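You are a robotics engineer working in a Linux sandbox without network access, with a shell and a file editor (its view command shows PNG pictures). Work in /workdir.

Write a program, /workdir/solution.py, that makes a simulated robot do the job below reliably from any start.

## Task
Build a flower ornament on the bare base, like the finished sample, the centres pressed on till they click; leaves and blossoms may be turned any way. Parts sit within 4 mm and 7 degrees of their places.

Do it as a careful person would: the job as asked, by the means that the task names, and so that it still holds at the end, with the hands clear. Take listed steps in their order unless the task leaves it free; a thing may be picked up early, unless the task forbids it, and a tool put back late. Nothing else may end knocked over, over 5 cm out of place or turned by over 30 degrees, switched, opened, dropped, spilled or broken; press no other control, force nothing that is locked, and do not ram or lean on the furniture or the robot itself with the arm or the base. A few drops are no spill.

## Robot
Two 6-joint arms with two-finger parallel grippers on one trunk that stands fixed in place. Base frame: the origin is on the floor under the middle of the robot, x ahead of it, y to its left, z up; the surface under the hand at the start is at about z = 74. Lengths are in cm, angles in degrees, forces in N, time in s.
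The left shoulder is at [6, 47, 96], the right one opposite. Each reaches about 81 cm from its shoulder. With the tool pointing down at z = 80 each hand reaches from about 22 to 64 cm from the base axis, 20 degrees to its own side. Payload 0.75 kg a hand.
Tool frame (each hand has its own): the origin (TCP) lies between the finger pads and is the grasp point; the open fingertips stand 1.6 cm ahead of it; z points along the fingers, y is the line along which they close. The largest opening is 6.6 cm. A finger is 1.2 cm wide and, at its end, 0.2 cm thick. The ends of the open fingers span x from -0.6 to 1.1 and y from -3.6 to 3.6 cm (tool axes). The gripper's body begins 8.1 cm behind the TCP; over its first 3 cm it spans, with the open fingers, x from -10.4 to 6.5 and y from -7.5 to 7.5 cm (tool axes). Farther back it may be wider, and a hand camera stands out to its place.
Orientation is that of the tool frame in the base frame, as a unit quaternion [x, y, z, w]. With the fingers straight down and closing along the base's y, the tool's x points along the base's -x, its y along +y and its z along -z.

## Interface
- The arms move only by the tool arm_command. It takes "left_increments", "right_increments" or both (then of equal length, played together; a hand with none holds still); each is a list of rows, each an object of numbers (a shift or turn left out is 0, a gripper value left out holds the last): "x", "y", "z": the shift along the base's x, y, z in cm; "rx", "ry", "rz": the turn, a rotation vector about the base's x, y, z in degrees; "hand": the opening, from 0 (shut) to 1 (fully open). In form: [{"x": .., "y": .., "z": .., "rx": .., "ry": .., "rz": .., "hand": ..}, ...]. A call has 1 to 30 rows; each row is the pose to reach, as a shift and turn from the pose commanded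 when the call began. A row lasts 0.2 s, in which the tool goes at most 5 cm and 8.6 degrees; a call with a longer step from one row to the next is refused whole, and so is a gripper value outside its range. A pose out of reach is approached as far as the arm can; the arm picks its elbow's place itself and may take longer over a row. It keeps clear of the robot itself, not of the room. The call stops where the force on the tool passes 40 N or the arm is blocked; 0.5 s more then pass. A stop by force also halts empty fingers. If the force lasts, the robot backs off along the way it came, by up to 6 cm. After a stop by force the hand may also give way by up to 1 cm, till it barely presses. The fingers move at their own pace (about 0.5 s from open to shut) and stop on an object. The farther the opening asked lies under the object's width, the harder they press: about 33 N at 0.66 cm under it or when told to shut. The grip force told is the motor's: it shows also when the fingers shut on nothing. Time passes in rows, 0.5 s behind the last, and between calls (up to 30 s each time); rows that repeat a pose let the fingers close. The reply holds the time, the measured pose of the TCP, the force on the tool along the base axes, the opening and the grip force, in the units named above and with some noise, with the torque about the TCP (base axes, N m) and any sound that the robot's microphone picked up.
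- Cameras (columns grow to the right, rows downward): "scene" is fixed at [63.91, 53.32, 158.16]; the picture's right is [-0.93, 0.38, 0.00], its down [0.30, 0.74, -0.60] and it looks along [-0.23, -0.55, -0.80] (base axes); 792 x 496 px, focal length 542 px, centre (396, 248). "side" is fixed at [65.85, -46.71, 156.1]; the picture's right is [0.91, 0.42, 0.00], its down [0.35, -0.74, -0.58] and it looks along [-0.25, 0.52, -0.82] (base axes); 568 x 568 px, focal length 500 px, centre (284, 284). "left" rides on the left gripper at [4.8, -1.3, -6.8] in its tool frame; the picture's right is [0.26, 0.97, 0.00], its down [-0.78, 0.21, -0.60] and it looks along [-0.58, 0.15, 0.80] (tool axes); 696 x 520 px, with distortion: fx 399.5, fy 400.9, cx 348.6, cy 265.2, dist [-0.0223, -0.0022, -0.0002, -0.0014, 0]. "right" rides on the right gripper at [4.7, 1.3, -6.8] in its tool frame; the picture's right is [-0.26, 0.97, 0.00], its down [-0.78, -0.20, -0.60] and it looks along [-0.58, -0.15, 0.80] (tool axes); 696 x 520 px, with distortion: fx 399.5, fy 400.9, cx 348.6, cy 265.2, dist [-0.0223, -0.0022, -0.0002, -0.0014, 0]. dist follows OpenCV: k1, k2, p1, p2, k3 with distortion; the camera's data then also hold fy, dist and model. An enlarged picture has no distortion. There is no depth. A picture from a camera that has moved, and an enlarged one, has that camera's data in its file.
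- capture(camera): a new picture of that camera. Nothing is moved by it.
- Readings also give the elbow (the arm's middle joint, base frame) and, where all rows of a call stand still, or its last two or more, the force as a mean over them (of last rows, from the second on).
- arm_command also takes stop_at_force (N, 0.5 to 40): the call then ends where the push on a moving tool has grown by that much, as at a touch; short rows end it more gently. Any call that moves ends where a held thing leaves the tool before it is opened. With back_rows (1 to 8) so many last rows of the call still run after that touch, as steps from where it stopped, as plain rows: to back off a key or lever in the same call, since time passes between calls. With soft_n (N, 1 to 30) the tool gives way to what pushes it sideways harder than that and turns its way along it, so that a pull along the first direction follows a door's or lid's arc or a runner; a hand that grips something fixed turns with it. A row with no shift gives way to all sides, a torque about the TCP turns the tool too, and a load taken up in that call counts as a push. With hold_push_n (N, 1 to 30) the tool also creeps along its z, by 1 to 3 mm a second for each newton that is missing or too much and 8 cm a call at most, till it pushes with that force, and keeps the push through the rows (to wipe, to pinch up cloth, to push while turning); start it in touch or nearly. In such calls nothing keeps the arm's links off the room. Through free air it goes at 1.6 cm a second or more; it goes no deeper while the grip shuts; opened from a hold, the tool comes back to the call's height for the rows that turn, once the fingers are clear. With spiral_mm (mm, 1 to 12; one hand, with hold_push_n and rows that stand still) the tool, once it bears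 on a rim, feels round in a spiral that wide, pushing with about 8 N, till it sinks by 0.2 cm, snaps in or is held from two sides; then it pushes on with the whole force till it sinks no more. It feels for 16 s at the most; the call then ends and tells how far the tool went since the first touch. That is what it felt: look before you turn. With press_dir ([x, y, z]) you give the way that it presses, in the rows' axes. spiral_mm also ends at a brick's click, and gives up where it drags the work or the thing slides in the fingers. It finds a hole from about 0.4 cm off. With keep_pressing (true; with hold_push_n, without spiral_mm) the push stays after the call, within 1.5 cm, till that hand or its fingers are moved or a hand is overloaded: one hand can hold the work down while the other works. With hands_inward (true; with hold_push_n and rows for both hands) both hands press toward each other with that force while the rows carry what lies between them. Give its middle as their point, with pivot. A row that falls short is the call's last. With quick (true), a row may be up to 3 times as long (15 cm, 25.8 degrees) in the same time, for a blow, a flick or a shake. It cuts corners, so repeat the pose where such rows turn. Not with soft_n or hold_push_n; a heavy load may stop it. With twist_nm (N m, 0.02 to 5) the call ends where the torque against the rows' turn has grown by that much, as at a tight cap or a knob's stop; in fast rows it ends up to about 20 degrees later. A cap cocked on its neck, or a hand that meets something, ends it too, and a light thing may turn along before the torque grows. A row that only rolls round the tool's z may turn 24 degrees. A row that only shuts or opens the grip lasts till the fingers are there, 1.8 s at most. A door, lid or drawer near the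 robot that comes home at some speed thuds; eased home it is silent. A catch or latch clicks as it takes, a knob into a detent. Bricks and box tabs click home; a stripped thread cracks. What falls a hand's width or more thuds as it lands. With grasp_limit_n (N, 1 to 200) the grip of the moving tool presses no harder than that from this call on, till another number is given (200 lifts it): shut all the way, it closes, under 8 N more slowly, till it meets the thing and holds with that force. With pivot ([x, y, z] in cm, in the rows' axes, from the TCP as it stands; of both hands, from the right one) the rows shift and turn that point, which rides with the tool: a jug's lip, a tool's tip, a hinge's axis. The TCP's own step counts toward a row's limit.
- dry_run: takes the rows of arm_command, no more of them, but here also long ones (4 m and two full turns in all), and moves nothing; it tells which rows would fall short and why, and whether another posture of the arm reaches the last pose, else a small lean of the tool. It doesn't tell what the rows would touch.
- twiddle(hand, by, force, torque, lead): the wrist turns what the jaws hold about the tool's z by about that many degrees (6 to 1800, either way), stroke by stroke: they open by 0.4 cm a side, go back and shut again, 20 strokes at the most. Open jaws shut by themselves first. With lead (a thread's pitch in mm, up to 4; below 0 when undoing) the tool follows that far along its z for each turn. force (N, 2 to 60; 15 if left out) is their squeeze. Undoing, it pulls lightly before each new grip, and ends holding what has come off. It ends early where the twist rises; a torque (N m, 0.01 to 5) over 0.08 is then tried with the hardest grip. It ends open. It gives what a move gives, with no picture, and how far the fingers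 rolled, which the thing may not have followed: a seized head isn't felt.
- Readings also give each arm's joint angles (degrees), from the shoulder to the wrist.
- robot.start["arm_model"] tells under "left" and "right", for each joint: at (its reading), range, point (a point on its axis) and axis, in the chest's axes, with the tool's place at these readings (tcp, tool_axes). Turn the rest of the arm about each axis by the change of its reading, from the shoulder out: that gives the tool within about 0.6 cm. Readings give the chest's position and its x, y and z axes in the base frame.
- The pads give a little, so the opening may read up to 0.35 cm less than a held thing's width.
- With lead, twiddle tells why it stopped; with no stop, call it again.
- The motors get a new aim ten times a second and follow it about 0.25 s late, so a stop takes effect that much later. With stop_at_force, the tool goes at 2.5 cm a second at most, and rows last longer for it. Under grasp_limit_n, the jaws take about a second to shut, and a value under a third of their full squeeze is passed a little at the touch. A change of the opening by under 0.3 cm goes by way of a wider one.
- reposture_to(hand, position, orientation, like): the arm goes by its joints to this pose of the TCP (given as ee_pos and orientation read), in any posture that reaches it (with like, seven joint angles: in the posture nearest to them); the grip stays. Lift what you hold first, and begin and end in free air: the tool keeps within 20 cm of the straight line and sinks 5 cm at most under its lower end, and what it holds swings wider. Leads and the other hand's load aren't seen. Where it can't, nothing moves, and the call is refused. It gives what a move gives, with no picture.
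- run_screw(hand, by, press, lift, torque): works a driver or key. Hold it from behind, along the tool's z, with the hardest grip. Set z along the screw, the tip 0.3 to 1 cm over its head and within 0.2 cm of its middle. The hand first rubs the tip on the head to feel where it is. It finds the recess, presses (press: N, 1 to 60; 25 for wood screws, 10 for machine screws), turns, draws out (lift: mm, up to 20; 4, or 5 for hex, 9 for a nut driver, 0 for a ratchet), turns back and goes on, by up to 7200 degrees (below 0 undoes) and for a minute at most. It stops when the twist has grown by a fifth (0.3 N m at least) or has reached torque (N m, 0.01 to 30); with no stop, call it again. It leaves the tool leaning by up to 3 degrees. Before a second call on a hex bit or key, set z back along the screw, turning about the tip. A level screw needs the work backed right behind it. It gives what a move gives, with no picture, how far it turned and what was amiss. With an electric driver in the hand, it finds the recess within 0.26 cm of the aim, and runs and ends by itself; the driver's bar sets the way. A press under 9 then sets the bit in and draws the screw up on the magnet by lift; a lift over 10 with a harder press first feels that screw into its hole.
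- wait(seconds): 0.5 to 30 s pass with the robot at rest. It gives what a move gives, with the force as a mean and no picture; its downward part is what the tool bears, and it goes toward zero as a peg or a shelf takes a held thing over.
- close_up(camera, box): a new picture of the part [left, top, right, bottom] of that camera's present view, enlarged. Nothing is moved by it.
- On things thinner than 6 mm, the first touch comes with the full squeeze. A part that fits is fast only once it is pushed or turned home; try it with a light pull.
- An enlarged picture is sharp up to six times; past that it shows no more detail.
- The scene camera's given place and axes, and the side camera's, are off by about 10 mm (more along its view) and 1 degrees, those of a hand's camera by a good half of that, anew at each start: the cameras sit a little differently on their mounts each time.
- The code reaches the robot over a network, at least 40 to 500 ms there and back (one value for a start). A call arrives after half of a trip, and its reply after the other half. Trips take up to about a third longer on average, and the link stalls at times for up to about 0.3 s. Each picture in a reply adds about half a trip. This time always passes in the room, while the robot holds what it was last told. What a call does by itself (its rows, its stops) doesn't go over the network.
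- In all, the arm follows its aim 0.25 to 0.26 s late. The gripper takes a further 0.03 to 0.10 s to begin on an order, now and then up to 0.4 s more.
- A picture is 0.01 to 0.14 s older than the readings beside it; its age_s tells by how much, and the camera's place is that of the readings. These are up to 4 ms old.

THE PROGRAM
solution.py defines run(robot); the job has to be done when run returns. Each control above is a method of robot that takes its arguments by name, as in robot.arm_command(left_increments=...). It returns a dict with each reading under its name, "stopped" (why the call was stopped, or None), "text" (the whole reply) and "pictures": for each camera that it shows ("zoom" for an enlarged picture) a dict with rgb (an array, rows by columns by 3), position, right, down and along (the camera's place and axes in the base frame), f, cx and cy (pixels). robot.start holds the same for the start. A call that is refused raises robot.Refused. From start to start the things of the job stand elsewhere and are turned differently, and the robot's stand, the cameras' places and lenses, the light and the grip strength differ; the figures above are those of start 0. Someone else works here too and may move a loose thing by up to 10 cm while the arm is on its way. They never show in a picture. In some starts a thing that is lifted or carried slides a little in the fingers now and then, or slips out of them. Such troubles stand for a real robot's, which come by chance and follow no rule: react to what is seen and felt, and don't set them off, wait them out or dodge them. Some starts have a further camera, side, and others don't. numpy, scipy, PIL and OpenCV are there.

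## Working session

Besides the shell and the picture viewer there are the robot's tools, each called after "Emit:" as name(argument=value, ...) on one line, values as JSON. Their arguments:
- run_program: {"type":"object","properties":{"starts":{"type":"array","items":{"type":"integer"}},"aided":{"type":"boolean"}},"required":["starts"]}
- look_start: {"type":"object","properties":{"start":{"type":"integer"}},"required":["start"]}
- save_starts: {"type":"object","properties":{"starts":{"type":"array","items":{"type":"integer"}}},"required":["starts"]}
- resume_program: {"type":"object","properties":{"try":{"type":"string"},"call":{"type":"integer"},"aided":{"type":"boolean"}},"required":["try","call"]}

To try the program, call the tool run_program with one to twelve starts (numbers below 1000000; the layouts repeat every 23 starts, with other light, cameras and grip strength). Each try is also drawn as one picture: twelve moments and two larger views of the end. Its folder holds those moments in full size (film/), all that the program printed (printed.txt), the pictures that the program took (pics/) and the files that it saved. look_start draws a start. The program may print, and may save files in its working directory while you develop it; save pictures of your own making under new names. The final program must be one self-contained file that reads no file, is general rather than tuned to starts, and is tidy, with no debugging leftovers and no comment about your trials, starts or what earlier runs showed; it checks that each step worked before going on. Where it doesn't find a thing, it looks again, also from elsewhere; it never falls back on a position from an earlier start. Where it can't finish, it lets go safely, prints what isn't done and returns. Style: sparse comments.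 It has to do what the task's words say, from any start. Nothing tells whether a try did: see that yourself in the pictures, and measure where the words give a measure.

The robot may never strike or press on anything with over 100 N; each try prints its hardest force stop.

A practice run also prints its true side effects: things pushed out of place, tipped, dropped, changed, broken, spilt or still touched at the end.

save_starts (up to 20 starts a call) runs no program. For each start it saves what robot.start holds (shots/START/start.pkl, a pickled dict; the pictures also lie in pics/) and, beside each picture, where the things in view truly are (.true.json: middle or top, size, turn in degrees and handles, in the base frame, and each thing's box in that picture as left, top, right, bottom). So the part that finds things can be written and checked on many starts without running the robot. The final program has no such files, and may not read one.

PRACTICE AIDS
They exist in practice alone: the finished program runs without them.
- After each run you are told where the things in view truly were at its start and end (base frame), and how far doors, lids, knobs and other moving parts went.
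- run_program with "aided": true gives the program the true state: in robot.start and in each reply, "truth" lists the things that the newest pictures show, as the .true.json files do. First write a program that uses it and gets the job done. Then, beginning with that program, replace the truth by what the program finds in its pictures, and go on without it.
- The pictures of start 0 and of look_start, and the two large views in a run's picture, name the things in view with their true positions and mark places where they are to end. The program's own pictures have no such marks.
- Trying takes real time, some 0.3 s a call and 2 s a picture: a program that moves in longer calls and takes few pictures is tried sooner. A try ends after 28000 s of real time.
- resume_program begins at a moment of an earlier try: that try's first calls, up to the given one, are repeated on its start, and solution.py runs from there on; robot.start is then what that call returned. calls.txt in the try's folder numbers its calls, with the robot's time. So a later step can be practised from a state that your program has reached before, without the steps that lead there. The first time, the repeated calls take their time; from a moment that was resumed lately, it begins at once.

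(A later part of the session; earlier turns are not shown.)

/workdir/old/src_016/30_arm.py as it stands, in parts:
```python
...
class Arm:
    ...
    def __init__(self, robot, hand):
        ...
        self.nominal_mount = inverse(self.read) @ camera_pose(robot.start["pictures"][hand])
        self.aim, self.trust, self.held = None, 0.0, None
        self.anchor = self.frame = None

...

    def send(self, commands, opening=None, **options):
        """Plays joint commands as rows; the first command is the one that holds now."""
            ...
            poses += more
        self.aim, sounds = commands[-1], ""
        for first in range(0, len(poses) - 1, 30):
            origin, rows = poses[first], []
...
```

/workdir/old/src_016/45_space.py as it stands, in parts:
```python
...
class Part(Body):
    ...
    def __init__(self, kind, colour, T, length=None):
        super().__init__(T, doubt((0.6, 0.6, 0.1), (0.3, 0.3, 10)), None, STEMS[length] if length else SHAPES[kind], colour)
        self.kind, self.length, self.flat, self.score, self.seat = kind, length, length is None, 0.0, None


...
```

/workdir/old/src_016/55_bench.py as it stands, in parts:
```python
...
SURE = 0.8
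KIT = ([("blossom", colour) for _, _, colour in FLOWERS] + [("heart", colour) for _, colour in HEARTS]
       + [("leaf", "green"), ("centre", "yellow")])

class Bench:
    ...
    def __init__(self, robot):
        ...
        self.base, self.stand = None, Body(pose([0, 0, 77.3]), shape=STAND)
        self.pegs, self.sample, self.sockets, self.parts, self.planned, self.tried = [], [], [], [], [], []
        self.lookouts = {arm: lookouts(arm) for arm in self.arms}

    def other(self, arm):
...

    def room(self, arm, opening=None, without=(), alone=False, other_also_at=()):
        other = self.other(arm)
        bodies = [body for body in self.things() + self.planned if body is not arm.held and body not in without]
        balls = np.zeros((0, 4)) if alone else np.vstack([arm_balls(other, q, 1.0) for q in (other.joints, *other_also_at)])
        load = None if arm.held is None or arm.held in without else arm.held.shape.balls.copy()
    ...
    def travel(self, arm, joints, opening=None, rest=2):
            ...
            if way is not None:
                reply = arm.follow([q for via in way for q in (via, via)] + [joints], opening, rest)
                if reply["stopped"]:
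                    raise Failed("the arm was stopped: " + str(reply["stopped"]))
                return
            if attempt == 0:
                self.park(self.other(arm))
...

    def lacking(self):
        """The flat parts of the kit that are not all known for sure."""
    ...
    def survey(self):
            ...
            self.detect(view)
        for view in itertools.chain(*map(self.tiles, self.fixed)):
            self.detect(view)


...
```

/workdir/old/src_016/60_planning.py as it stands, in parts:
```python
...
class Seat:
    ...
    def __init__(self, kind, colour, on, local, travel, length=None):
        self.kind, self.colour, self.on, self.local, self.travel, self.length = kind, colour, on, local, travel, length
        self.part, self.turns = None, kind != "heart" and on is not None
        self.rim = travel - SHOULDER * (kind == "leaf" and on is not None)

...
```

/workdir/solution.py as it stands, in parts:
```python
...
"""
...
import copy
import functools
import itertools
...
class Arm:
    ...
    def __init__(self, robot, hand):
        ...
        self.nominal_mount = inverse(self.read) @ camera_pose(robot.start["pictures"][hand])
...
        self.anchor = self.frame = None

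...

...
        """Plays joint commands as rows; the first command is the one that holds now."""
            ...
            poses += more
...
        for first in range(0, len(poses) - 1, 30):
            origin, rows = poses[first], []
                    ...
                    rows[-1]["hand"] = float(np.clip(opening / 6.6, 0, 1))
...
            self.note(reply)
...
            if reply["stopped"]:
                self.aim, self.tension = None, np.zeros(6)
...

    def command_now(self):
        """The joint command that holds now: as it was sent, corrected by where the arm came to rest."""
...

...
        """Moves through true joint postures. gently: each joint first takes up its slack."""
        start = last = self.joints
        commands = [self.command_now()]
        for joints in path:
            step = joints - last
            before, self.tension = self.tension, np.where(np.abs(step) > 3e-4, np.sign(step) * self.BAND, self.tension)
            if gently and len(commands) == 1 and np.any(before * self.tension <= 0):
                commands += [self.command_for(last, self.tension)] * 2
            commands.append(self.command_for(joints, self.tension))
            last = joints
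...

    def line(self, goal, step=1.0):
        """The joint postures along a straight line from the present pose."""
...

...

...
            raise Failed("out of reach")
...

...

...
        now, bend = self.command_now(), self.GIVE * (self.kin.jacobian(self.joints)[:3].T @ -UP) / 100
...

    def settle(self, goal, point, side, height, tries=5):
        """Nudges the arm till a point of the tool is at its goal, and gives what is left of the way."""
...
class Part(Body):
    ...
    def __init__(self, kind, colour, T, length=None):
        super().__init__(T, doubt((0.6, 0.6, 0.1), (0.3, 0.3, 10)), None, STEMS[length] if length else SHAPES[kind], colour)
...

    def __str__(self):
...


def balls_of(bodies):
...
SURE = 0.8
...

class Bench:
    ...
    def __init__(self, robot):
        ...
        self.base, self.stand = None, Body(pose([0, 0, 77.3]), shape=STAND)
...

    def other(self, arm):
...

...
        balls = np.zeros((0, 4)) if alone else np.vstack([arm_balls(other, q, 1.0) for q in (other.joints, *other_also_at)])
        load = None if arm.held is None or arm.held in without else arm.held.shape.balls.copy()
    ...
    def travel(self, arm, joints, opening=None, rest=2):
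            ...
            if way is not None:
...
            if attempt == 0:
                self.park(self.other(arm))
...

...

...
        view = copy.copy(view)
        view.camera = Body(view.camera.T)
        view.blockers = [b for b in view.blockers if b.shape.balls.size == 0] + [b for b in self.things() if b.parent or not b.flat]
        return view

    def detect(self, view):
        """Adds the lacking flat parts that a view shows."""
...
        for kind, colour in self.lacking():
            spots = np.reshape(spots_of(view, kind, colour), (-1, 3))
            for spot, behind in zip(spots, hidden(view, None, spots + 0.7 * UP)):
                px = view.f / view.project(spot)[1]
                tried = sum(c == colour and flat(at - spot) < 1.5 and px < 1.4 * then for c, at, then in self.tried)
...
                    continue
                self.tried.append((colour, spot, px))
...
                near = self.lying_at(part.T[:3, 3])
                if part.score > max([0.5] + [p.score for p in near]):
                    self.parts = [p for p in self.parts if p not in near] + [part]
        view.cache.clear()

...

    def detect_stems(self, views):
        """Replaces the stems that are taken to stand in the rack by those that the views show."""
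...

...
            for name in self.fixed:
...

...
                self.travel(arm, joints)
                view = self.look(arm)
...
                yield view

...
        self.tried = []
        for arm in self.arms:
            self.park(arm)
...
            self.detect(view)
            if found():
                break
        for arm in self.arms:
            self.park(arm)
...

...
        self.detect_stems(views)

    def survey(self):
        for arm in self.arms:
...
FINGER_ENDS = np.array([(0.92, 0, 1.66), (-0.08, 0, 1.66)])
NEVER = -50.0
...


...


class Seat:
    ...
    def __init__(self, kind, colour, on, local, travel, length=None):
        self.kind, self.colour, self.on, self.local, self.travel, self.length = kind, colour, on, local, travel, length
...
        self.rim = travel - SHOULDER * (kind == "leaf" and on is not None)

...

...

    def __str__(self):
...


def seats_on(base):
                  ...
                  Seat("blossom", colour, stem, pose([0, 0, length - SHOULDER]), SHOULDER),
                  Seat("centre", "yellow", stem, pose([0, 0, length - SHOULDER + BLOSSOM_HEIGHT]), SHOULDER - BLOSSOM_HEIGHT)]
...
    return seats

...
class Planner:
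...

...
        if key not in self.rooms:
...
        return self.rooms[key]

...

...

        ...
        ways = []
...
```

Emit:
run_program(starts=[3], aided=true)

```text
start 3: the program ran to its end; ended at 289 s after 231 calls; force stops 0; side effects: none; picture: runs/018_start3/film.png
truly, at the start (base frame, cm): bare clay base middle [56.2, -5.1, 76.2], turned -114.0 degrees; short stem middle [30.8, 13.9, 80.7], turned -91.0 degrees; clay leaf pair middle [34.9, 22.0, 74.5], turned 63.0 degrees; pink clay blossom middle [25.7, 22.8, 74.5], turned 70.0 degrees; tallest stem middle [41.6, 13.7, 82.7], turned -91.0 degrees; clay leaf pair middle [27.0, -15.1, 74.5], turned -21.0 degrees; blue clay blossom middle [23.0, 0.1, 74.5], turned 16.0 degrees; shortest stem middle [36.2, 13.8, 79.7], turned -91.0 degrees; clay leaf pair middle [32.4, -4.0, 74.5], turned 108.0 degrees; white clay blossom middle [68.3, -25.9, 74.5], turned -27.0 degrees; tall stem middle [47.0, 13.6, 81.7], turned -91.0 degrees; clay leaf pair middle [32.6, -23.2, 74.5], turned -40.0 degrees; purple clay blossom middle [54.9, -27.4, 74.5], turned 164.0 degrees; red heart bead middle [44.3, -25.9, 74.6], turned -82.0 degrees; orange heart bead middle [40.3, -9.3, 74.6], turned 73.0 degrees; flower centre middle [19.7, 10.0, 74.7], turned -83.0 degrees
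truly, at the end (base frame, cm): bare clay base middle [56.2, -5.1, 76.2], turned -114.0 degrees; short stem middle [30.8, 13.9, 80.7], turned -91.0 degrees; clay leaf pair middle [34.9, 22.0, 74.5], turned 63.0 degrees; pink clay blossom middle [25.7, 22.8, 74.5], turned 70.0 degrees; tallest stem middle [41.6, 13.7, 82.7], turned -91.0 degrees; clay leaf pair middle [27.0, -15.1, 74.5], turned -21.0 degrees; blue clay blossom middle [23.0, 0.1, 74.5], turned 16.0 degrees; shortest stem middle [36.2, 13.8, 79.7], turned -91.0 degrees; clay leaf pair middle [32.4, -4.0, 74.5], turned 108.0 degrees; white clay blossom middle [68.3, -25.9, 74.5], turned -27.0 degrees; tall stem middle [47.0, 13.6, 81.7], turned -91.0 degrees; clay leaf pair middle [32.6, -23.2, 74.5], turned -40.0 degrees; purple clay blossom middle [54.9, -27.4, 74.5], turned 164.0 degrees; red heart bead middle [44.3, -25.9, 74.6], turned -82.0 degrees; orange heart bead middle [40.3, -9.3, 74.6], turned 73.0 degrees; flower centre middle [19.7, 10.0, 74.7], turned -83.0 degrees
```

```bash
cd /workdir && cat runs/018*/log.txt | cut -d']' -f2-
```

```text
 joint 4 0.10 [0, -0.3, 0, 0, 0, 0]
    1 -0.03(0.04) 0.14(0.00) 0.00(0.00) -0.02(0.01) 0.12(0.06) 0.33(0.04) -0.06(0.01) 0.04(0.01)
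    -1 -0.04(0.01) 0.05(0.01) 0.02(0.01) -0.06(0.01) -0.55(0.08) 0.32(0.02) -0.51(0.08) 0.11(0.02)
    1 -0.04(0.01) 0.03(0.02) 0.06(0.02) 0.75(0.02) -0.18(0.02) 0.19(0.01) -0.14(0.00) -0.04(0.01)
 joint 3 0.12 [0, -0.3, 0, 0, 0, 0]
    1 -0.01(0.04) 0.13(0.02) -0.05(0.08) 0.00(0.02) 0.32(0.01) -0.00(0.07) 0.08(0.11) 0.06(0.07)
    -1 0.02(0.02) -0.01(0.01) 0.00(0.02) -0.09(0.09) -0.10(0.04) -0.47(0.04) -0.06(0.07) 0.06(0.01)
    1 0.01(0.02) 0.00(0.00) 0.03(0.01) 0.68(0.04) -0.03(0.01) -0.01(0.04) -0.05(0.00) 0.00(0.00)
 joint 0 0.07 [0, -0.3, 0, 0, 0, 0]
    1 0.04(0.13) 0.02(0.08) -0.01(0.01) 0.01(0.01) 0.11(0.02) -0.02(0.08) 0.10(0.02) 0.06(0.03) 0.05(0.03)
    -1 0.01(0.01) 0.01(0.03) 0.01(0.02) 0.01(0.01) 0.01(0.01) 0.02(0.00) -0.10(0.07) -0.01(0.02) -0.02(0.02)
    1 -0.01(0.01) -0.01(0.01) 0.00(0.04) 0.04(0.07) 0.00(0.02) 0.00(0.01) 0.00(0.01) -0.02(0.09) 0.11(0.02)
 joint 4 0.10 [0, -0.6, 0, 0, 0, 0]
    1 0.35(0.00) 0.02(0.01) 0.21(0.02) -0.13(0.01) 0.14(0.04) 0.14(0.02) 0.27(0.02) 0.05(0.04)
    -1 0.12(0.05) -0.69(0.07) 0.20(0.04) -0.06(0.05) -0.10(0.03) -0.22(0.05) -0.18(0.03) 0.05(0.03)
    1 -0.01(0.01) 0.07(0.00) 0.21(0.02) 0.13(0.02) -0.08(0.01) 0.19(0.01) 0.02(0.01) 0.14(0.02)
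 joint 3 0.12 [0, -0.6, 0, 0, 0, 0]
    1 -0.00(0.02) 0.03(0.01) 0.25(0.02) 0.51(0.02) -0.06(0.07) 0.38(0.04) -0.11(0.03) 0.28(0.02)
    -1 -0.23(0.08) 0.09(0.05) -0.51(0.02) -0.30(0.06) 0.05(0.14) -0.11(0.02) -0.01(0.05) -0.11(0.18)
    1 0.29(0.03) -0.02(0.06) 0.24(0.08) -0.22(0.01) 0.18(0.00) 0.63(0.05) 0.01(0.04) -0.01(0.04)
 joint 0 0.07 [0, -0.6, 0, 0, 0, 0]
    1 -0.03(0.02) 0.05(0.08) -0.00(0.09) 0.03(0.01) 0.03(0.02) 0.10(0.02) 0.13(0.04) 0.01(0.05) 0.19(0.01)
    -1 -0.08(0.05) 0.10(0.03) -0.02(0.08) 0.04(0.06) -0.14(0.16) -0.01(0.13) -0.07(0.06) -0.02(0.01) -0.08(0.05)
    1 0.02(0.02) 0.03(0.02) 0.01(0.02) -0.06(0.01) 0.06(0.01) -0.06(0.04) 0.04(0.06) 0.01(0.08) 0.06(0.03)
 joint 4 0.10 [0, 0, 0, 0, 0, 3]
    1 0.04(0.06) 0.15(0.04) 0.14(0.02) 0.08(0.02) -0.14(0.03) 0.28(0.01) 0.21(0.06) -0.12(0.03)
    -1 0.02(0.03) 0.16(0.05) -0.41(0.02) -0.16(0.05) -0.20(0.02) 0.00(0.00) 0.30(0.01) -0.30(0.05)
    1 0.33(0.09) -0.15(0.07) -0.08(0.12) 0.22(0.05) 0.09(0.01) 0.19(0.03) -0.08(0.01) 0.22(0.05)
 joint 3 0.12 [0, 0, 0, 0, 0, 3]
    1 0.27(0.05) 0.21(0.11) 0.14(0.18) -0.02(0.16) 0.40(0.06) -0.02(0.10) -0.10(0.10) 0.34(0.03)
    -1 -0.43(0.05) -0.01(0.08) -0.04(0.11) -0.10(0.03) 0.23(0.02) -0.25(0.02) -0.04(0.01) -0.35(0.03)
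    1 0.47(0.00) -0.02(0.01) 0.09(0.10) 0.11(0.07) 0.27(0.02) -0.21(0.05) 0.32(0.09) 0.14(0.03)
 joint 0 0.07 [0, 0, 0, 0, 0, 3]
    1 -0.02(0.12) -0.02(0.11) 0.06(0.09) 0.03(0.23) 0.14(0.08) 0.05(0.02) 0.13(0.05) 0.11(0.01) 0.11(0.01)
    -1 0.03(0.06) -0.02(0.02) 0.04(0.07) -0.06(0.03) -0.05(0.02) -0.05(0.04) 0.03(0.03) -0.11(0.03) -0.16(0.08)
    1 0.07(0.12) -0.05(0.02) 0.01(0.02) -0.08(0.04) 0.10(0.05) 0.03(0.02) 0.04(0.06) 0.02(0.01) 0.03(0.05)
 cpu 0.60
```

```bash
cd /workdir && cp -r src old/src_016 && python3 - <<'E'
from ed import *
# arm
sub('30','''        self.aim, self.trust, self.held = None, 0.0, None
''','''        self.aim, self.trust, self.held, self.heard = None, 0.0, None, ""
''')
sub('30','''    def send(self, commands, opening=None, **options):''','''    def send(self, commands, opening=None):''')
sub('30','''        self.aim, sounds = commands[-1], ""
''','''        self.aim = commands[-1]
''')
between('30','''            reply = self.robot.arm_command(''','''    def command_now''','''            reply = self.robot.arm_command(**{self.hand + "_increments": rows})
            self.note(reply)
            self.heard += " ".join(line for line in reply["text"].splitlines() if line.startswith("heard"))
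            if "heard" in reply["text"] or reply["stopped"]: log("  !", self.hand, reply["stopped"], reply["text"].splitlines()[-1], self.opening)  #D
            if reply["stopped"]:
                self.aim, self.tension = None, np.zeros(6)
                raise Failed(f"the {self.hand} arm was stopped: {reply['stopped']}")

''')
between('30','''    def follow(''','''    def line(''','''    def follow(self, path, opening=None, rest=0, gently=False):
        """Moves through true joint postures. gently: each joint first takes up its slack."""
        start = last = self.joints
        commands = [self.command_now()]
        for joints in path:
            step = joints - last
            before, self.tension = self.tension, np.where(np.abs(step) > 3e-4, np.sign(step) * self.BAND, self.tension)
            if gently and len(commands) == 1 and np.any(before * self.tension <= 0):
                commands += [self.command_for(last, self.tension)] * 2
            commands.append(self.command_for(joints, self.tension))
            last = joints
        self.trust = 0.4 if np.abs(last - start).max() < 0.06 else 0.0
        self.send(commands + commands[-1:] * rest, opening)

''')
between('30','''    def slide(''','''    def settle(''','''    def slide(self, goal, step=1.0, rest=1):
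        self.follow(self.line(goal, step), rest=rest, gently=True)

    def descend(self, goal, drop, rise):
        """Comes straight down by drop to a pose, each joint always from the same side; rise: goes up there first."""
        high, low = (self.kin.solve(shifted(goal, up * UP), self.joints) for up in (drop, 0))
        if high is None or low is None:
            raise Failed("out of reach")
        now, self.trust = self.command_now(), 1.0
        self.tension = np.where(low - high > -1e-6, self.BAND, -self.BAND)
        down = [self.command_for(joints, self.tension) for joints in np.linspace(high, low, int(drop / 0.35) + 2)]
        self.send([now] + [self.command_for(high, -1.2 * self.tension)] * 3 * rise + down + down[-1:])

    def grip(self, opening):
        self.send([self.command_now()] * 2, opening)

    def press(self, forces, sound):
        """Adds these downward forces one after the other till the sound is heard, and takes them away again."""
        now, bend = self.command_now(), self.GIVE * (self.kin.jacobian(self.joints)[:3].T @ -UP) / 100
        self.aim = now
        for newtons in forces:
            if sound not in self.heard:
                self.send([self.aim, (self.aim + now + bend * newtons) / 2] + [now + bend * newtons] * 2)
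                log("  press", newtons, self.T[:3, 3], self.force)  #D
        self.send([self.aim, (self.aim + now) / 2, now - bend, now - bend])
        return sound in self.heard

''')
# bench
sub('55','''        self.pegs, self.sample, self.sockets, self.parts, self.planned, self.tried = [], [], [], [], [], []
''','''        self.pegs, self.sample, self.sockets, self.parts, self.tried, self.foreign = [], [], [], [], [], []
''')
sub('55','''    def room(self, arm, opening=None, without=(), alone=False, other_also_at=()):
        other = self.other(arm)
        bodies = [body for body in self.things() + self.planned if body is not arm.held and body not in without]
''','''    def room(self, arm, opening=None, without=(), alone=False, other_also_at=(), finished=False):
        other, bodies = self.other(arm), self.things() + (ornament(self.base.T)[1:] if finished else [])
        bodies = [body for body in bodies if body is not arm.held and body not in without]
''')
sub('55','''                reply = arm.follow([q for via in way for q in (via, via)] + [joints], opening, rest)
                if reply["stopped"]:
                    raise Failed("the arm was stopped: " + str(reply["stopped"]))
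                return
''','''                return arm.follow([q for via in way for q in (via, via)] + [joints], opening, rest)
''')
between('55','''    def lacking(self):''','''    def detect_stems''','''    def lacking(self, least=SURE):
        """The flat parts of the kit that are not all known as surely as this."""
        return [sort for sort, count in KIT.items()
                if count > sum((p.kind, p.colour) == sort and (p.score > least or p.parent is not None) for p in self.parts)]

    def plain(self, view):
        """The view with its camera held fast, and only the arms and the tall things in its way."""
        view = copy.copy(view)
        view.camera = Body(view.camera.T)
        view.blockers = [b for b in view.blockers if b.shape.balls.size == 0] + [b for b in self.things() if b.parent or not b.flat]
        return view

    def detect(self, view):
        """Adds the lacking flat parts that a view shows."""
        view = self.plain(view)
        for kind, colour in self.lacking():
            spots = np.reshape(spots_of(view, kind, colour), (-1, 3))
            for spot, behind in zip(spots, hidden(view, None, spots + 0.7 * UP)):
                px = view.f / view.project(spot)[1]
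                tried = sum(c == colour and flat(at - spot) < 1.5 and px < 1.4 * then for c, at, then in self.tried)
                known = any(p.score > SURE for p in self.lying_at(spot)) or any(c == colour and flat(at - spot) < 1.2 for c, at in self.foreign)
                if behind or known or tried >= 3 or self.taken(spot):
                    continue
                self.tried.append((colour, spot, px))
                part = recognise(view, kind, colour, spot)
                near = self.lying_at(part.T[:3, 3])
                if part.score > max([0.5] + [p.score for p in near]):
                    self.parts = [p for p in self.parts if p not in near] + [part]
        view.cache.clear()

    def confirm(self):
        """Takes a closer look at the doubtful parts, and drops those that are more than the kit has."""
        for part in [p for p in self.loose() if p.flat and p.score <= SURE and (p.kind, p.colour) in self.lacking()]:
            place, scores = part.T[:3, 3], []
            for eye in self.fixed:
                if part.score <= SURE and not hidden(View(self.lenses[eye], self.fixed[eye], 1, self.blockers()), part, place[None] + UP)[0]:
                    view = self.plain(self.look(eye, place + corners(-4 * np.ones(3), 4 * np.ones(3))))
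                    closer = recognise(view, part.kind, part.colour, place)
                    show("confirm", view, [closer])  #D
                    scores.append(closer.score)
                    part.score = max(scores)
        for sort, count in KIT.items():
            ranked = sorted((p for p in self.parts if (p.kind, p.colour) == sort), key=lambda p: -p.score - (p.parent is not None))
            self.parts = [p for p in self.parts if p not in ranked[count:] and (p.score > 0.4 or p.parent)]

''')
sub('55','''KIT = ([("blossom", colour) for _, _, colour in FLOWERS] + [("heart", colour) for _, colour in HEARTS]
       + [("leaf", "green"), ("centre", "yellow")])''','''KIT = {**{("blossom", colour): 1 for _, _, colour in FLOWERS}, **{("heart", colour): 1 for _, colour in HEARTS},
       ("leaf", "green"): len(FLOWERS), ("centre", "yellow"): len(FLOWERS)}''')
between('55','''    def tiles(self''','''    def survey''','''    def tiles(self, near):
        """Enlarged views that together cover the table, as far as the fixed cameras see it."""
        for x, y in sorted(itertools.product((32, 61), (-28, 0, 28)), key=lambda tile: flat(tile - near[:2])):
            for name in self.fixed:
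                yield self.look(name, np.array([(x + i * 18, y + j * 17.5, TABLE) for i in (-1, 1) for j in (-1, 1)]))

    def sweep(self, near):
        """Views of the hand cameras that cover the table twice over, beginning around a place."""
        spots = table_grid(2.5, 72).reshape(-1, 3) + UP
        spots = spots[np.abs(spots[:, 1]) < 38]
        worth = 0.15 + np.exp(-(np.linalg.norm(spots - near, axis=1) / 14) ** 2)
        options = [(arm, joints, *in_sight(camera, spots)) for arm in self.arms for joints, camera in self.lookouts[arm]]
        for _ in range(16):
            gains = [worth @ (seen * ramp(far, 55, 32)) for _, _, seen, far in options]
            arm, joints, seen, far = options.pop(int(np.argmax(gains)))
            if self.room(arm, alone=True).clearance(joints) > 3:
                self.travel(arm, joints)
                view = self.look(arm)
                worth[seen & (far < 45) & ~hidden(view, None, spots)] *= 0.2
                yield view

    def search(self, near, found):
        """Looks over the table, with the fixed cameras and then from the hands, till what is wanted is found."""
        self.tried = []
        for arm in self.arms:
            self.park(arm)
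        for view in itertools.chain(self.tiles(near), self.sweep(near)):
            self.detect(view)
            if found():
                break
        for arm in self.arms:
            self.park(arm)
        self.confirm()

    def search_stems(self):
        views = [self.look(name) for name in self.fixed]
        views += itertools.islice(self.sweep(self.sockets[0].T[:3, 3] if self.sockets else self.base.T[:3, 3]), 5)
        self.detect_stems(views)

''')
sub('55','''        for view in itertools.chain(*map(self.tiles, self.fixed)):
            self.detect(view)
''','''        self.confirm()
        if self.lacking():
            self.search(self.base.T[:3, 3], lambda: not self.lacking(0.7))
''')
open('src/50_finding.py','a').write('''

def recognise(view, kind, colour, spot):
    """The part that fits best near a spot on the table, with its score."""
    part, px = Part(kind, colour, pose(spot)), view.f / view.project(spot)[1]
    if scan(view, part, 1.3, all_turns(part)) > 0.3:
        fit([(view, part)], (0.3, 0.2, 0.12, 0.08))
        part.score = likelihood(view, part) * min(1, 0.5 + px / 22)
    log("  spot", kind, colour, part.T[:2, 3], heading(part.T[:3, 0]), px, part.score)  #D
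    return part
''')
sub('45','''        self.kind, self.length, self.flat, self.score, self.seat = kind, length, length is None, 0.0, None
''','''        self.kind, self.length, self.flat = kind, length, length is None
        self.score, self.seat, self.handy = 0.0, None, False

    def __str__(self):
        return f"the {self.length} cm stem" if self.length else f"the {self.colour} {self.kind}"
''')
# planning
sub('60','''        self.part, self.turns = None, kind != "heart" and on is not None
''','''        self.part, self.after, self.turns = None, None, kind != "heart" and on is not None
''')
sub('60','''    def __str__(self):
        flower = self.on if isinstance(self.on, Seat) else self
        return f"the {self.colour} heart" if self.kind == "heart" else f"the {self.kind} of the {flower.length} cm stem"
''','''    def takes(self, part):
        return part.seat is None and (part.kind, part.colour, part.length) == (self.kind, self.colour, self.length)

    def __str__(self):
        if isinstance(self.on, Seat):
            return f"the {self.kind} on {self.on}"
        return f"the {self.length} cm stem" if self.length else f"the {self.colour} {self.kind}"
''')
sub('60','''SHOULDER - BLOSSOM_HEIGHT)]
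    return seats''','''SHOULDER - BLOSSOM_HEIGHT)]
        for before, seat in zip(seats[-4:], seats[-3:]):
            seat.after = before
    return seats''')
between('60','''    def room(self, arm, width''','''    def stops(''','''    def room(self, arm, width, seat=None, finished=False):
        key = (arm, round(width, 1), seat if seat and seat.on else None, finished)
        if key not in self.rooms:
            without = [self.part] + own_bodies(self.bench, seat) + self.bench.loose() * (finished and self.part.flat and 0)
            self.rooms[key] = self.bench.room(arm, opening_for(width), without, alone=True, finished=finished)
        return self.rooms[key]

    def taking(self, arm, hold, tilt, T, finished):
        """The merit of a hold on the part at a pose, as things stand or with the ornament finished."""
        inside, width = self.grasp(hold, tilt)
        room = self.room(arm, width, None, finished)
        value = merit(room, T @ inside)
        if value > NEVER:
            value = min(value, merit(room, shifted(T @ inside, 3 * UP)))
        return value if value > NEVER and lookout_over(room, T @ inside) is not None else -99.0

    def putting(self, arm, hold, tilt, seat):
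        inside, width = self.grasp(hold, tilt)
        return placement(self.room(arm, width, seat), inside, seat)[0]

    def takings(self, finished=False):
        """For each arm and tilt, the best few holds on the part where it is; the best of all first."""
        ways = []
        for arm, (tilt, liking) in itertools.product(self.bench.arms, tilts(self.part)):
            found = [(self.taking(arm, hold, tilt, self.part.T, finished) + hold[2] + liking, hold) for hold in holds(self.part)]
            ways += [Way(value, arm, hold, tilt, None) for value, hold in sorted(found, reverse=True)[:6 if self.part.kind == "heart" else 1]]
        return ranked(ways)

    def direct(self, takings):
        return ranked(Way(way.merit + self.putting(way.arm, way.hold, way.tilt, self.seat), *way[1:4], self.seat) for way in takings)

    def ways(self):
        """Ways to the seat, or to a stop on the way there; the best first."""
        takings = self.takings()
        ways = self.direct(takings)
        return ways if ways and ways[0].merit > -3.2 else ranked(ways + self.relays(takings))

    def relays(self, takings):
        last = ranked(Way(self.putting(arm, hold, tilt, self.seat) + hold[2] + liking, arm, hold, tilt, self.seat) for arm in self.bench.arms
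                      for tilt, liking in tilts(self.part) for hold in holds(self.part)[:1 if self.seat.turns else None])[:4]
        ways = []
        for stop in self.stops() if last and takings else ():
            there = ranked(Way(way.merit + self.putting(way.arm, way.hold, way.tilt, stop), *way[1:4], stop) for way in takings[:10])
            if there:
                on = max(way.merit + self.taking(way.arm, hold, way.tilt, stop.T, stop.on is None) + hold[2] * self.seat.turns
                         for way in last for hold in (holds(self.part) if self.seat.turns else [way.hold]))
                ways += [there[0]._replace(merit=0.6 * (there[0].merit + on) - 2.2)] * (on > NEVER)
        return ranked(ways)

''')
sub('60','''            without = [self.part] + own_bodies(self.bench, seat) + self.bench.loose() * (finished and self.part.flat and 0)
''','''            without = [self.part] + own_bodies(self.bench, seat)
''')
sub('60','''NEVER = -50.0
''','''NEVER = -50.0
Way = collections.namedtuple("Way", "merit arm hold tilt to")


def ranked(ways):
    return sorted((way for way in ways if way.merit > NEVER), key=lambda way: -way.merit)
''')
sub('00','import copy\n','import collections\nimport copy\n')
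E
cat > src/70_handling.py <<'E'


# ---------------------------------------------------------------- taking a part

def forget(bench, part, why):
    """Strikes out a part that is not where it was taken to be, and gives the failure to raise."""
    bench.parts.remove(part)
    bench.last_seen = part.T[:3, 3] * [1, 1, 0] + TABLE * UP
    for arm in bench.arms:
        arm.held = None if arm.held is part else arm.held
    return Failed(f"{part} {why}")


def locate(bench, arm, part, radius, earlier=()):
    """Fits a part that is not held to a new picture of the hand camera."""
    view = bench.look(arm)
    if radius:
        scan(view, part, radius, (0, -12, 12) if PERIOD[part.kind] else (0,))
    matches = fit([(view, part)], (0.5, 0.3, 0.2, 0.12, 0.08, 0.05), earlier)
    share, length = agreement(view, part)
    log("  locate", part.kind, part.T[:3, 3], heading(part.T[:3, 0]), share, length, likelihood(view, part), "anchor", difference(arm.anchor.prior, arm.anchor.T)[:3])  #D
    show("locate", view, [part])  #D
    if share < 0.55 or length < 2 * part.shape.radius ** 0.5:
        raise forget(bench, part, "is not where it was")
    if part.kind == "centre" and radius and likelihood(view, part) < 0.6:
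        bench.foreign.append((part.colour, part.T[:3, 3]))
        raise forget(bench, part, "is something else")
    view.cache.clear()
    return matches


def check_hold(bench, arm, play):
    """Measures how the held part sits in the fingers; it may have shifted by so many cm."""
    part, before = arm.held, arm.held.local
    if arm.opening < 0.4:
        raise forget(bench, part, "is not in the fingers")
    view = bench.look(arm)
    part.assume(before, doubt(play, (12 * play, 12 * play, 40 * play)))
    scan(view, part, 3 * play, np.arange(-60, 61, 10) * (1 if part.kind == "leaf" else 0.4) if PERIOD[part.kind] else (0,))
    fit([(view, part)], (0.4, 0.25, 0.15, 0.08, 0.05))
    share, length = agreement(view, part)
    log("  hold", arm.opening, difference(before, part.local) * [1, 1, 1, 57, 57, 57], share, length)  #D
    show("hold", view, [part])  #D
    if share < 0.5:
        part.local = before
        raise Failed(f"{part} does not sit in the fingers as it should")


def take(bench, arm, part, hold, tilt):
    inside, width = grasp(part, hold, tilt)
    opening, planned = opening_for(width), part.T
    lookout = lookout_over(bench.room(arm, opening, [part], alone=True), planned @ inside)
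    bench.make_way(arm, [lookout, arm.kin.solve(planned @ inside)])
    bench.travel(arm, lookout, opening)
    part.assume(part.local, doubt((0.8, 0.8, 0.06), (0.5, 0.5, 10)))
    matches = locate(bench, arm, part, 2.5)
    if flat(part.T[:3, 3] - planned[:3, 3]) > 1.5:
        raise Failed(f"{part} has shifted")

    def goal():
        return inverse(arm.bias) @ part.T @ inside

    arm.slide(shifted(goal(), 2.2 * UP), rest=2)
    locate(bench, arm, part, 0, matches)
    arm.settle(shifted(goal(), 1.6 * UP), PAD, 0.3, 1.0, tries=2)
    arm.slide(goal(), step=0.4)
    miss = arm.settle(goal(), PAD, 0.25, 0.15, tries=2)
    log("  at part", miss)  #D
    arm.grip(0)
    log("  width", arm.opening, width)  #D
    local = inverse(arm.bias @ arm.T) @ part.T
    depth = BASE_TOP - FOOT if part.length else 0.0
    arm.held, part.parent, part.seat = part, arm.frame, None
    part.local = shifted(local, [0, inverse(inside)[1, 3] - local[1, 3], 0])
    arm.bodies()
    arm.slide(shifted(arm.T, (depth + 2.5) * UP), step=0.6)
    check_hold(bench, arm, 0.25)


# ---------------------------------------------------------------- lining a part up with its seat

def loosen(bodies):
    """Lets the next fit find anew how these parts lean on the base or on each other."""
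    for body in bodies:
        if isinstance(body, Part):
            body.assume(body.local, doubt(0.04, (1.5, 1.5, 3)))


class Sighting:
    """Views of a held part and of its seat, fitted together."""

    def __init__(self, bench, arm, seat):
        self.bench, self.arm, self.seat, self.part = bench, arm, seat, arm.held
        self.matches, self.lines, self.eyes, self.stands = [], [], [], []
        self.fixed = {name: Body(camera.T, doubt(0.3, 0.05)) for name, camera in bench.fixed.items()}
        self.targets = own_bodies(bench, seat) + [bench.base] * (seat.on is bench.base)
        self.part.assume(self.part.local, doubt(0.12, (1.5, 1.5, 3)))
        loosen(self.targets)

    @property
    def mouth(self):
        return apply(self.seat.T, self.seat.travel * UP)

    def frame(self):
        own = apply(self.part.T, self.part.shape.cloud)
        return np.vstack([own, self.mouth + corners(np.array([-3.5, -3.5, -5.5]), np.array([3.5, 3.5, 1]))])

    def promise(self, camera, blockers):
        """From 0 to 1, how much a camera at this pose would show of the part and the seat where they meet."""
        view = View(dict(rgb=np.zeros((300, 400, 0)), f=260, cx=200, cy=150), Body(camera), np.ones(3), blockers)
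        view.camera.local = camera @ pose(R=swing(UP, apply(inverse(camera), self.mouth)))
        view.f = 12 * np.linalg.norm(camera[:3, 3] - self.mouth)
        lengths = []
        for bodies, around in (([self.part], self.part.T[:3, 3]), (self.targets, self.mouth)):
            points = np.vstack([outline(view, body, 3.0)[0] for body in bodies])
            lengths.append(0.25 * np.sum(np.linalg.norm(points - around, axis=1) < 3.4))
        return min(1.0, min(lengths) / 5)

    def look(self, eye):
        """Adds a view to the fit, if it shows both the part and the seat as they should be."""
        view = self.bench.look(eye, None if eye is self.arm else self.frame())
        view.camera = self.fixed.get(eye, view.camera)
        held = Twin(self.part)
        movable = {b.origin: b.local for body in [held, view.camera] + self.targets for b in body.chain()}
        slack = (0.3, 0.2, 0.12, 0.08, 0.05) if eye in self.eyes else (0.8, 0.55, 0.35, 0.2, 0.12, 0.08, 0.05)
        matches = fit([(view, body) for body in [held] + self.targets], slack, self.matches)
        shares, lengths = np.transpose([agreement(view, body) for body in self.targets])
        part_seen, seat_seen = agreement(view, held)[0] > 0.45, shares @ lengths > max(2.5, 0.55 * lengths.sum())
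        lower_end = np.prod(agreement(view, held, held.T[:3, 3]))
        show("sight", view, [held] + self.targets)  #D
        rep = (np.array(agreement(view, held)), lower_end, shares, lengths)  #D
        view.cache.clear()
        if part_seen and seat_seen:
            self.matches += matches
        else:
            for body, local in movable.items():
                body.local = local
        if part_seen and seat_seen and lower_end > 1.5:
            self.lines.append(unit(self.mouth - view.camera.T[:3, 3]))
            self.eyes += [eye] * (eye not in self.eyes)
        log("  sight", getattr(eye, "hand", eye), *rep, part_seen and seat_seen, "off", self.offset(), "hand", difference(self.part.prior, self.part.local) * [1, 1, 1, 57, 57, 57], "lean", np.degrees(self.seat.T[:2, 2]))  #D

    @staticmethod
    def vagueness(lines):
        """How ill these lines of sight fix a level offset: 1 for two at right angles, more for worse."""
        lines = [line for i, line in enumerate(lines) if all(angle_between(line, other) > 8 for other in lines[:i])]
        grip = sum((np.eye(3) - np.outer(line, line) for line in lines), 0.01 * np.eye(3))
        return np.linalg.eigvalsh(np.linalg.inv(grip)[:2, :2])[-1]

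    def watcher_posture(self):
        """Where the other hand's camera adds most to what has been seen."""
        bench, mouth, found = self.bench, self.mouth, []
        watcher = bench.other(self.arm)
        lowered = self.arm.kin.solve(shifted(self.arm.T, self.seat.T[:3, 3] - self.part.T[:3, 3]), self.arm.joints)
        room = bench.room(watcher, other_also_at=[q for q in [lowered] if q is not None])
        postures = [watcher.joints]
        for side, rise, far in itertools.product(range(-60, 61, 15), (14, 26, 38, 50), (22, 30, 40)):
            azimuth = radial(watcher, mouth) + side
            place = mouth + far * (np.sin(np.radians(rise)) * UP - np.cos(np.radians(rise)) * toward(azimuth))
            R = tool_axes(azimuth - 0.3 * side, 66 - rise)
            postures.append(watcher.kin.solve(pose(place - R @ watcher.mount[:3, 3], R)))
        for joints in postures:
            comfort = ease(watcher.kin, joints, 0)
            if comfort > NEVER:
                camera = watcher.kin.forward(joints) @ watcher.mount
                seen, far = in_sight(camera, np.array([mouth, self.part.T[:3, 3]]))
                line = unit(mouth - camera[:3, 3])
                new = all(angle_between(line, mouth - stand) > 10 for stand in self.stands)
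                if new and seen.all() and camera[2, 3] > TABLE + 12 and room.clearance(joints) > 2.5:
                    gain = np.log(self.vagueness(self.lines + [line])) if self.lines else 0.0
                    found.append((0.5 * comfort - gain - far[0] / 60 - 0.4 * np.abs(joints - watcher.joints).max(), joints, camera))
        blockers = [b for b in bench.blockers() if b.parent is not watcher.frame and b.shape is not LINK]
        found = sorted(found, key=lambda way: -way[0])[:25]
        found = [(value + 2.5 * self.promise(camera, blockers), joints) for value, joints, camera in found]
        for _, joints in sorted(found, key=lambda way: -way[0])[:4]:
            if room.route(watcher.joints, joints) is not None:
                return joints

    def gather(self):
        """Looks till the part's offset from its seat is known in both level directions."""
        bench, watcher = self.bench, self.bench.other(self.arm)
        self.look(self.arm)
        for name, camera in self.fixed.items():
            if self.promise(camera.T, bench.blockers()) > 0.7:
                self.look(name)
        for _ in range(3):
            joints = self.watcher_posture() if self.vagueness(self.lines) > 2.5 else None
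            if joints is None:
                break
            if np.abs(joints - watcher.joints).max() > 0.01:
                bench.travel(watcher, joints)
            self.stands.append((watcher.T @ watcher.mount)[:3, 3])
            self.look(watcher)
        if not self.lines:
            raise Failed(f"{self.part} could not be seen against its seat")

    def again(self):
        for eye in self.eyes:
            self.look(eye)

    def offset(self):
        """Where the part is now, in the seat's frame."""
        self.arm.bodies()
        return apply(inverse(self.seat.T), self.part.T[:3, 3])


# ---------------------------------------------------------------- putting a part on

class Insertion(Sighting):
    """Brings a held part down on its seat at a given turn, learning how far from its aim the arm lands."""

    def __init__(self, bench, arm, seat, yaw):
        super().__init__(bench, arm, seat)
        self.yaw, self.trim, self.gain = yaw, np.zeros(3), 0.85

    def goal(self, height):
        """The tool's pose, by the readings, that holds the part in line with its seat and so far over it."""
        return inverse(self.arm.bias) @ self.seat.T @ pose(height * UP, yawed(self.yaw)) @ inverse(self.part.local)

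    def dip(self, top, bottom, rise=True, aside=np.zeros(3)):
        """Gives the height over the seat that the part comes down to."""
        goal, end = shifted(self.goal(bottom), aside), self.part.local[:3, 3]
        self.arm.descend(shifted(goal, self.trim), top - bottom, rise)
        miss = (apply(goal, end) - apply(self.arm.T, end)) * [1, 1, bottom > self.seat.rim]
        self.trim, self.gain = np.clip(self.trim + self.gain * miss, -0.7, 0.7), 0.5
        log("  dip", bottom - self.seat.rim, self.offset() - self.seat.rim * UP, "trim", self.trim, self.arm.force)  #D
        return self.offset()[2]

    def enter(self):
        """Dips the part, more and more to the sides, till it goes in over the rim."""
        rim, over = self.seat.rim, self.seat.travel + 0.65
        self.dip(over + 0.9, over)
        self.again()
        self.dip(over + 0.6, rim + 0.5)
        for attempt in range(9):
            if attempt % 3 == 2:
                self.dip(rim + 1.4, rim + 0.6)
                self.again()
            if self.dip(rim + 0.8, rim - 0.6, aside=0.025 * attempt * (attempt > 2) * toward(137 * attempt)) < rim - 0.3:
                return True
        return False

    def lower(self):
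        """Slides the part down in short goes, so that it is not forced where it sticks; gives the height that is left."""
        height = self.offset()[2]
        for _ in range(6):
            before, height = height, self.dip(height, max(-0.25, height - 1.2), rise=False)
            if height < 0.15 or height > before - 0.1:
                break
        return height

    def click(self):
        """Presses a centre home, taking a new grip if it slides in the fingers."""
        arm = self.arm
        for forces in ((7, 11, 15, 20), (15, 20, 25, 30)):
            if arm.press(forces, "snap"):
                return True
            arm.grip(opening_for(arm.opening))
            arm.settle(self.goal(0.15), PAD, 0.15, 0.1)
            arm.grip(0)
        return False

    def straighten(self):
        """Brings the stem under the held part upright."""
        stem = self.seat.host
        if stem is not self.bench.base:
            stem.local = stem.seat.local @ pose(R=yawed(heading(stem.local[:3, 0])))
            way = (self.seat.T[:3, 3] - apply(self.seat.T, self.offset())) * [1, 1, 0]
            left = self.arm.settle(shifted(self.arm.T, way), self.part.local[:3, 3], 0.22, 0.4, tries=3)
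            log("  straighten", way, left)  #D


def release(bench, arm, seat):
    part = arm.held
    arm.bodies()
    T = part.T
    arm.grip(opening_for(arm.opening + 0.1))
    arm.held, part.parent, part.score = None, seat.host, 1.0
    yaw = heading((inverse(seat.T) @ T)[:3, 0])
    part.local = seat.local @ pose(R=yawed(yaw)) if seat.on else pose([*T[:2, 3], TABLE], yawed(heading(T[:3, 0])))
    arm.slide(shifted(arm.T, (seat.travel + 2) * UP), step=0.6)


def inspect(bench, eyes, part, seat):
    """Checks in new pictures that a part, let go, sits on its seat."""
    bodies = list(dict.fromkeys([part] + own_bodies(bench, seat)))
    loosen(bodies)
    seated = part.local
    part.assume(seated, doubt((0.05, 0.05, 0.3), (2, 2, 6)))
    views = [bench.look(eye, apply(seat.T, corners(np.array([-4, -4, -5]), np.array([4, 4, 2 + (part.length or 0)])))) for eye in eyes]
    for view in views:
        view.camera = view.camera if view.camera.parent else Body(view.camera.T, doubt(0.3, 0.05))
    fit([(view, body) for view in views for body in bodies + [bench.base] * (seat.on is bench.base)], (0.5, 0.3, 0.2, 0.12, 0.08, 0.05))
    (share, length), height = mean_agreement(views, part), difference(seated, part.local)[2]
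    log("  inspect", share, length, height, "lean", np.degrees(part.T[:2, 2]), np.degrees(seat.T[:2, 2]), [agreement(view, part) for view in views])  #D
    for view in views: show("inspect", view, bodies)  #D
    if share < 0.3 and length > 3:
        raise forget(bench, part, "did not stay on its seat")
    part.local = shifted(part.local, -height * UP)
    return height < 0.35


def put(bench, arm, seat):
    part = arm.held
    for attempt in range(3):
        room = bench.room(arm, opening_for(arm.opening), [part] + own_bodies(bench, seat), alone=True)
        value, yaw = placement(room, inverse(part.local), seat)
        if value < NEVER:
            raise Failed(f"{part} can't be put on as it is held")
        seated = seat.T @ pose(R=yawed(yaw)) @ inverse(part.local)
        above = arm.kin.solve(shifted(seated, (seat.travel + 1.6) * UP))
        bench.make_way(arm, [above, arm.kin.solve(seated)])
        bench.travel(arm, above)
        check_hold(bench, arm, 0.15)
        if seat.on is None:
            arm.descend(seat.T @ pose(-0.2 * UP, yawed(yaw)) @ inverse(part.local), 1.8, rise=False)
            return release(bench, arm, seat)
        insertion = Insertion(bench, arm, seat, yaw)
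        insertion.gather()
        arm.heard = ""
        if insertion.enter() and insertion.lower() < seat.rim - 0.4:
            if seat.kind == "centre" and not insertion.click():
                print(f"no click was heard from {seat}")
            insertion.straighten()
            release(bench, arm, seat)
            return inspect(bench, list(dict.fromkeys([arm] + insertion.eyes[-1:])), part, seat)
        arm.slide(insertion.goal(seat.travel + 1.6), step=0.6)
    raise Failed(f"{part} did not go on")
E
cat > src/80_job.py <<'E'


# ---------------------------------------------------------------- the job

class Job:
    def __init__(self, bench):
        self.bench, self.seats = bench, seats_on(bench.base)

    def move(self, part, way):
        log("MOVE", part, part.T[:3, 3], way.merit, way.arm.hand, way.hold, way.tilt, "to", way.to if way.to in self.seats else way.to.T[:3, 3])  #D
        take(self.bench, way.arm, part, way.hold, way.tilt)
        put(self.bench, way.arm, way.to)
        part.handy = True
        if way.to in self.seats:
            part.seat, way.to.part = way.to, part

    def clear_the_way(self):
        """Brings nearer the parts that the flowers would shut off."""
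        for part in self.bench.loose():
            seat = next((seat for seat in self.seats if seat.part is None and seat.takes(part)), None)
            if part.flat and not part.handy and seat:
                planner = Planner(self.bench, part, seat)
                part.handy = any(way.merit > -2.5 for way in planner.takings(finished=True))
                for way in [] if part.handy else planner.relays(planner.takings())[:1]:
                    self.move(part, way)

    def candidates(self, seat):
        """The parts that could go on a seat; they are sought if none is known."""
        def known():
            return [part for part in self.bench.parts if seat.takes(part)]

        if seat.length and not known():
            self.bench.search_stems()
        elif not known() or self.bench.last_seen is not None:
            near, self.bench.last_seen = self.bench.last_seen, None
            self.bench.search(self.bench.base.T[:3, 3] if near is None else near, lambda: not self.bench.lacking(0.7))
        return known()

    def fill(self, seat):
        """One go toward filling a seat; tells whether there was anything to try."""
        parts = self.candidates(seat)
        if seat.length:
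            self.clear_the_way()
        options = [(way, part) for part in parts for way in Planner(self.bench, part, seat).ways()[:1]]
        if options:
            way, part = max(options, key=lambda option: option[0].merit)
            self.move(part, way)
        else: log("NO WAY", seat, [p.T[:3, 3] for p in parts])  #D
        return bool(options)

    def order(self):
        """Hearts first, then any stem that needs an empty hole to change hands in, then the flowers from short to tall."""
        def rank(seat):
            planners = [Planner(self.bench, part, seat) for part in self.bench.parts if seat.length and seat.takes(part)]
            return 0 if seat.kind == "heart" else 1 if any(not planner.direct(planner.takings()) for planner in planners) else 2

        return sorted(self.seats, key=rank)

    def build(self):
        for seat in self.order() * 3:
            for _ in range(5):
                if seat.part or (seat.after and not seat.after.part):
                    break
                try:
                    if not self.fill(seat):
                        break
                except (Failed, self.bench.robot.Refused) as error:
                    log("FAILED", error)  #D
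                    print(f"Trying again: {error}.")
                    free_hands(self.bench)


def free_hands(bench):
    """Puts down what is still held after a failure."""
    for arm in bench.arms:
        part = arm.held
        if part is None:
            continue
        arm.grip(0)
        if arm.opening < 0.4:
            forget(bench, part, "has slipped out")
            continue
        room = bench.room(arm, opening_for(arm.opening), [part], alone=True)
        stops = [(placement(room, inverse(part.local), stop)[0], stop) for stop in Planner(bench, part, None).stops()]
        stop = max(stops, key=lambda pair: pair[0])[1]
        bench.travel(arm, arm.kin.solve(shifted(stop.T @ pose(R=yawed(placement(room, inverse(part.local), stop)[1])) @ inverse(part.local), 2 * UP)))
        arm.descend(shifted(arm.T, -2.2 * UP), 2.2, rise=False)
        release(bench, arm, stop)
        forget(bench, part, "was put down")


def run(robot):
    bench, job = Bench(robot), None
    try:
        bench.survey()
        for p in bench.parts: log("part", p, p.T[:2, 3], heading(p.T[:3, 0]), p.score)  #D
        job = Job(bench)
        job.build()
        for arm in bench.arms:
            bench.park(arm)
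    except (Failed, robot.Refused) as error:
        print(f"Gave up: {error}.")
    left = [str(seat) for seat in job.seats if seat.part is None] if job else ["the whole ornament"]
    print("Not done: " + ", ".join(left) + "." if left else "The ornament is finished.")
E
python3 - <<'E'
import sys; sys.path.insert(0,'/workdir')
from ed import *
sub('55','''        self.lookouts = {arm: lookouts(arm) for arm in self.arms}
''','''        self.lookouts, self.last_seen = {arm: lookouts(arm) for arm in self.arms}, None
''')
E
python3 build.py && python3 -m pyflakes solution.py 2>/dev/null | head
```

```text
2225 lines
```

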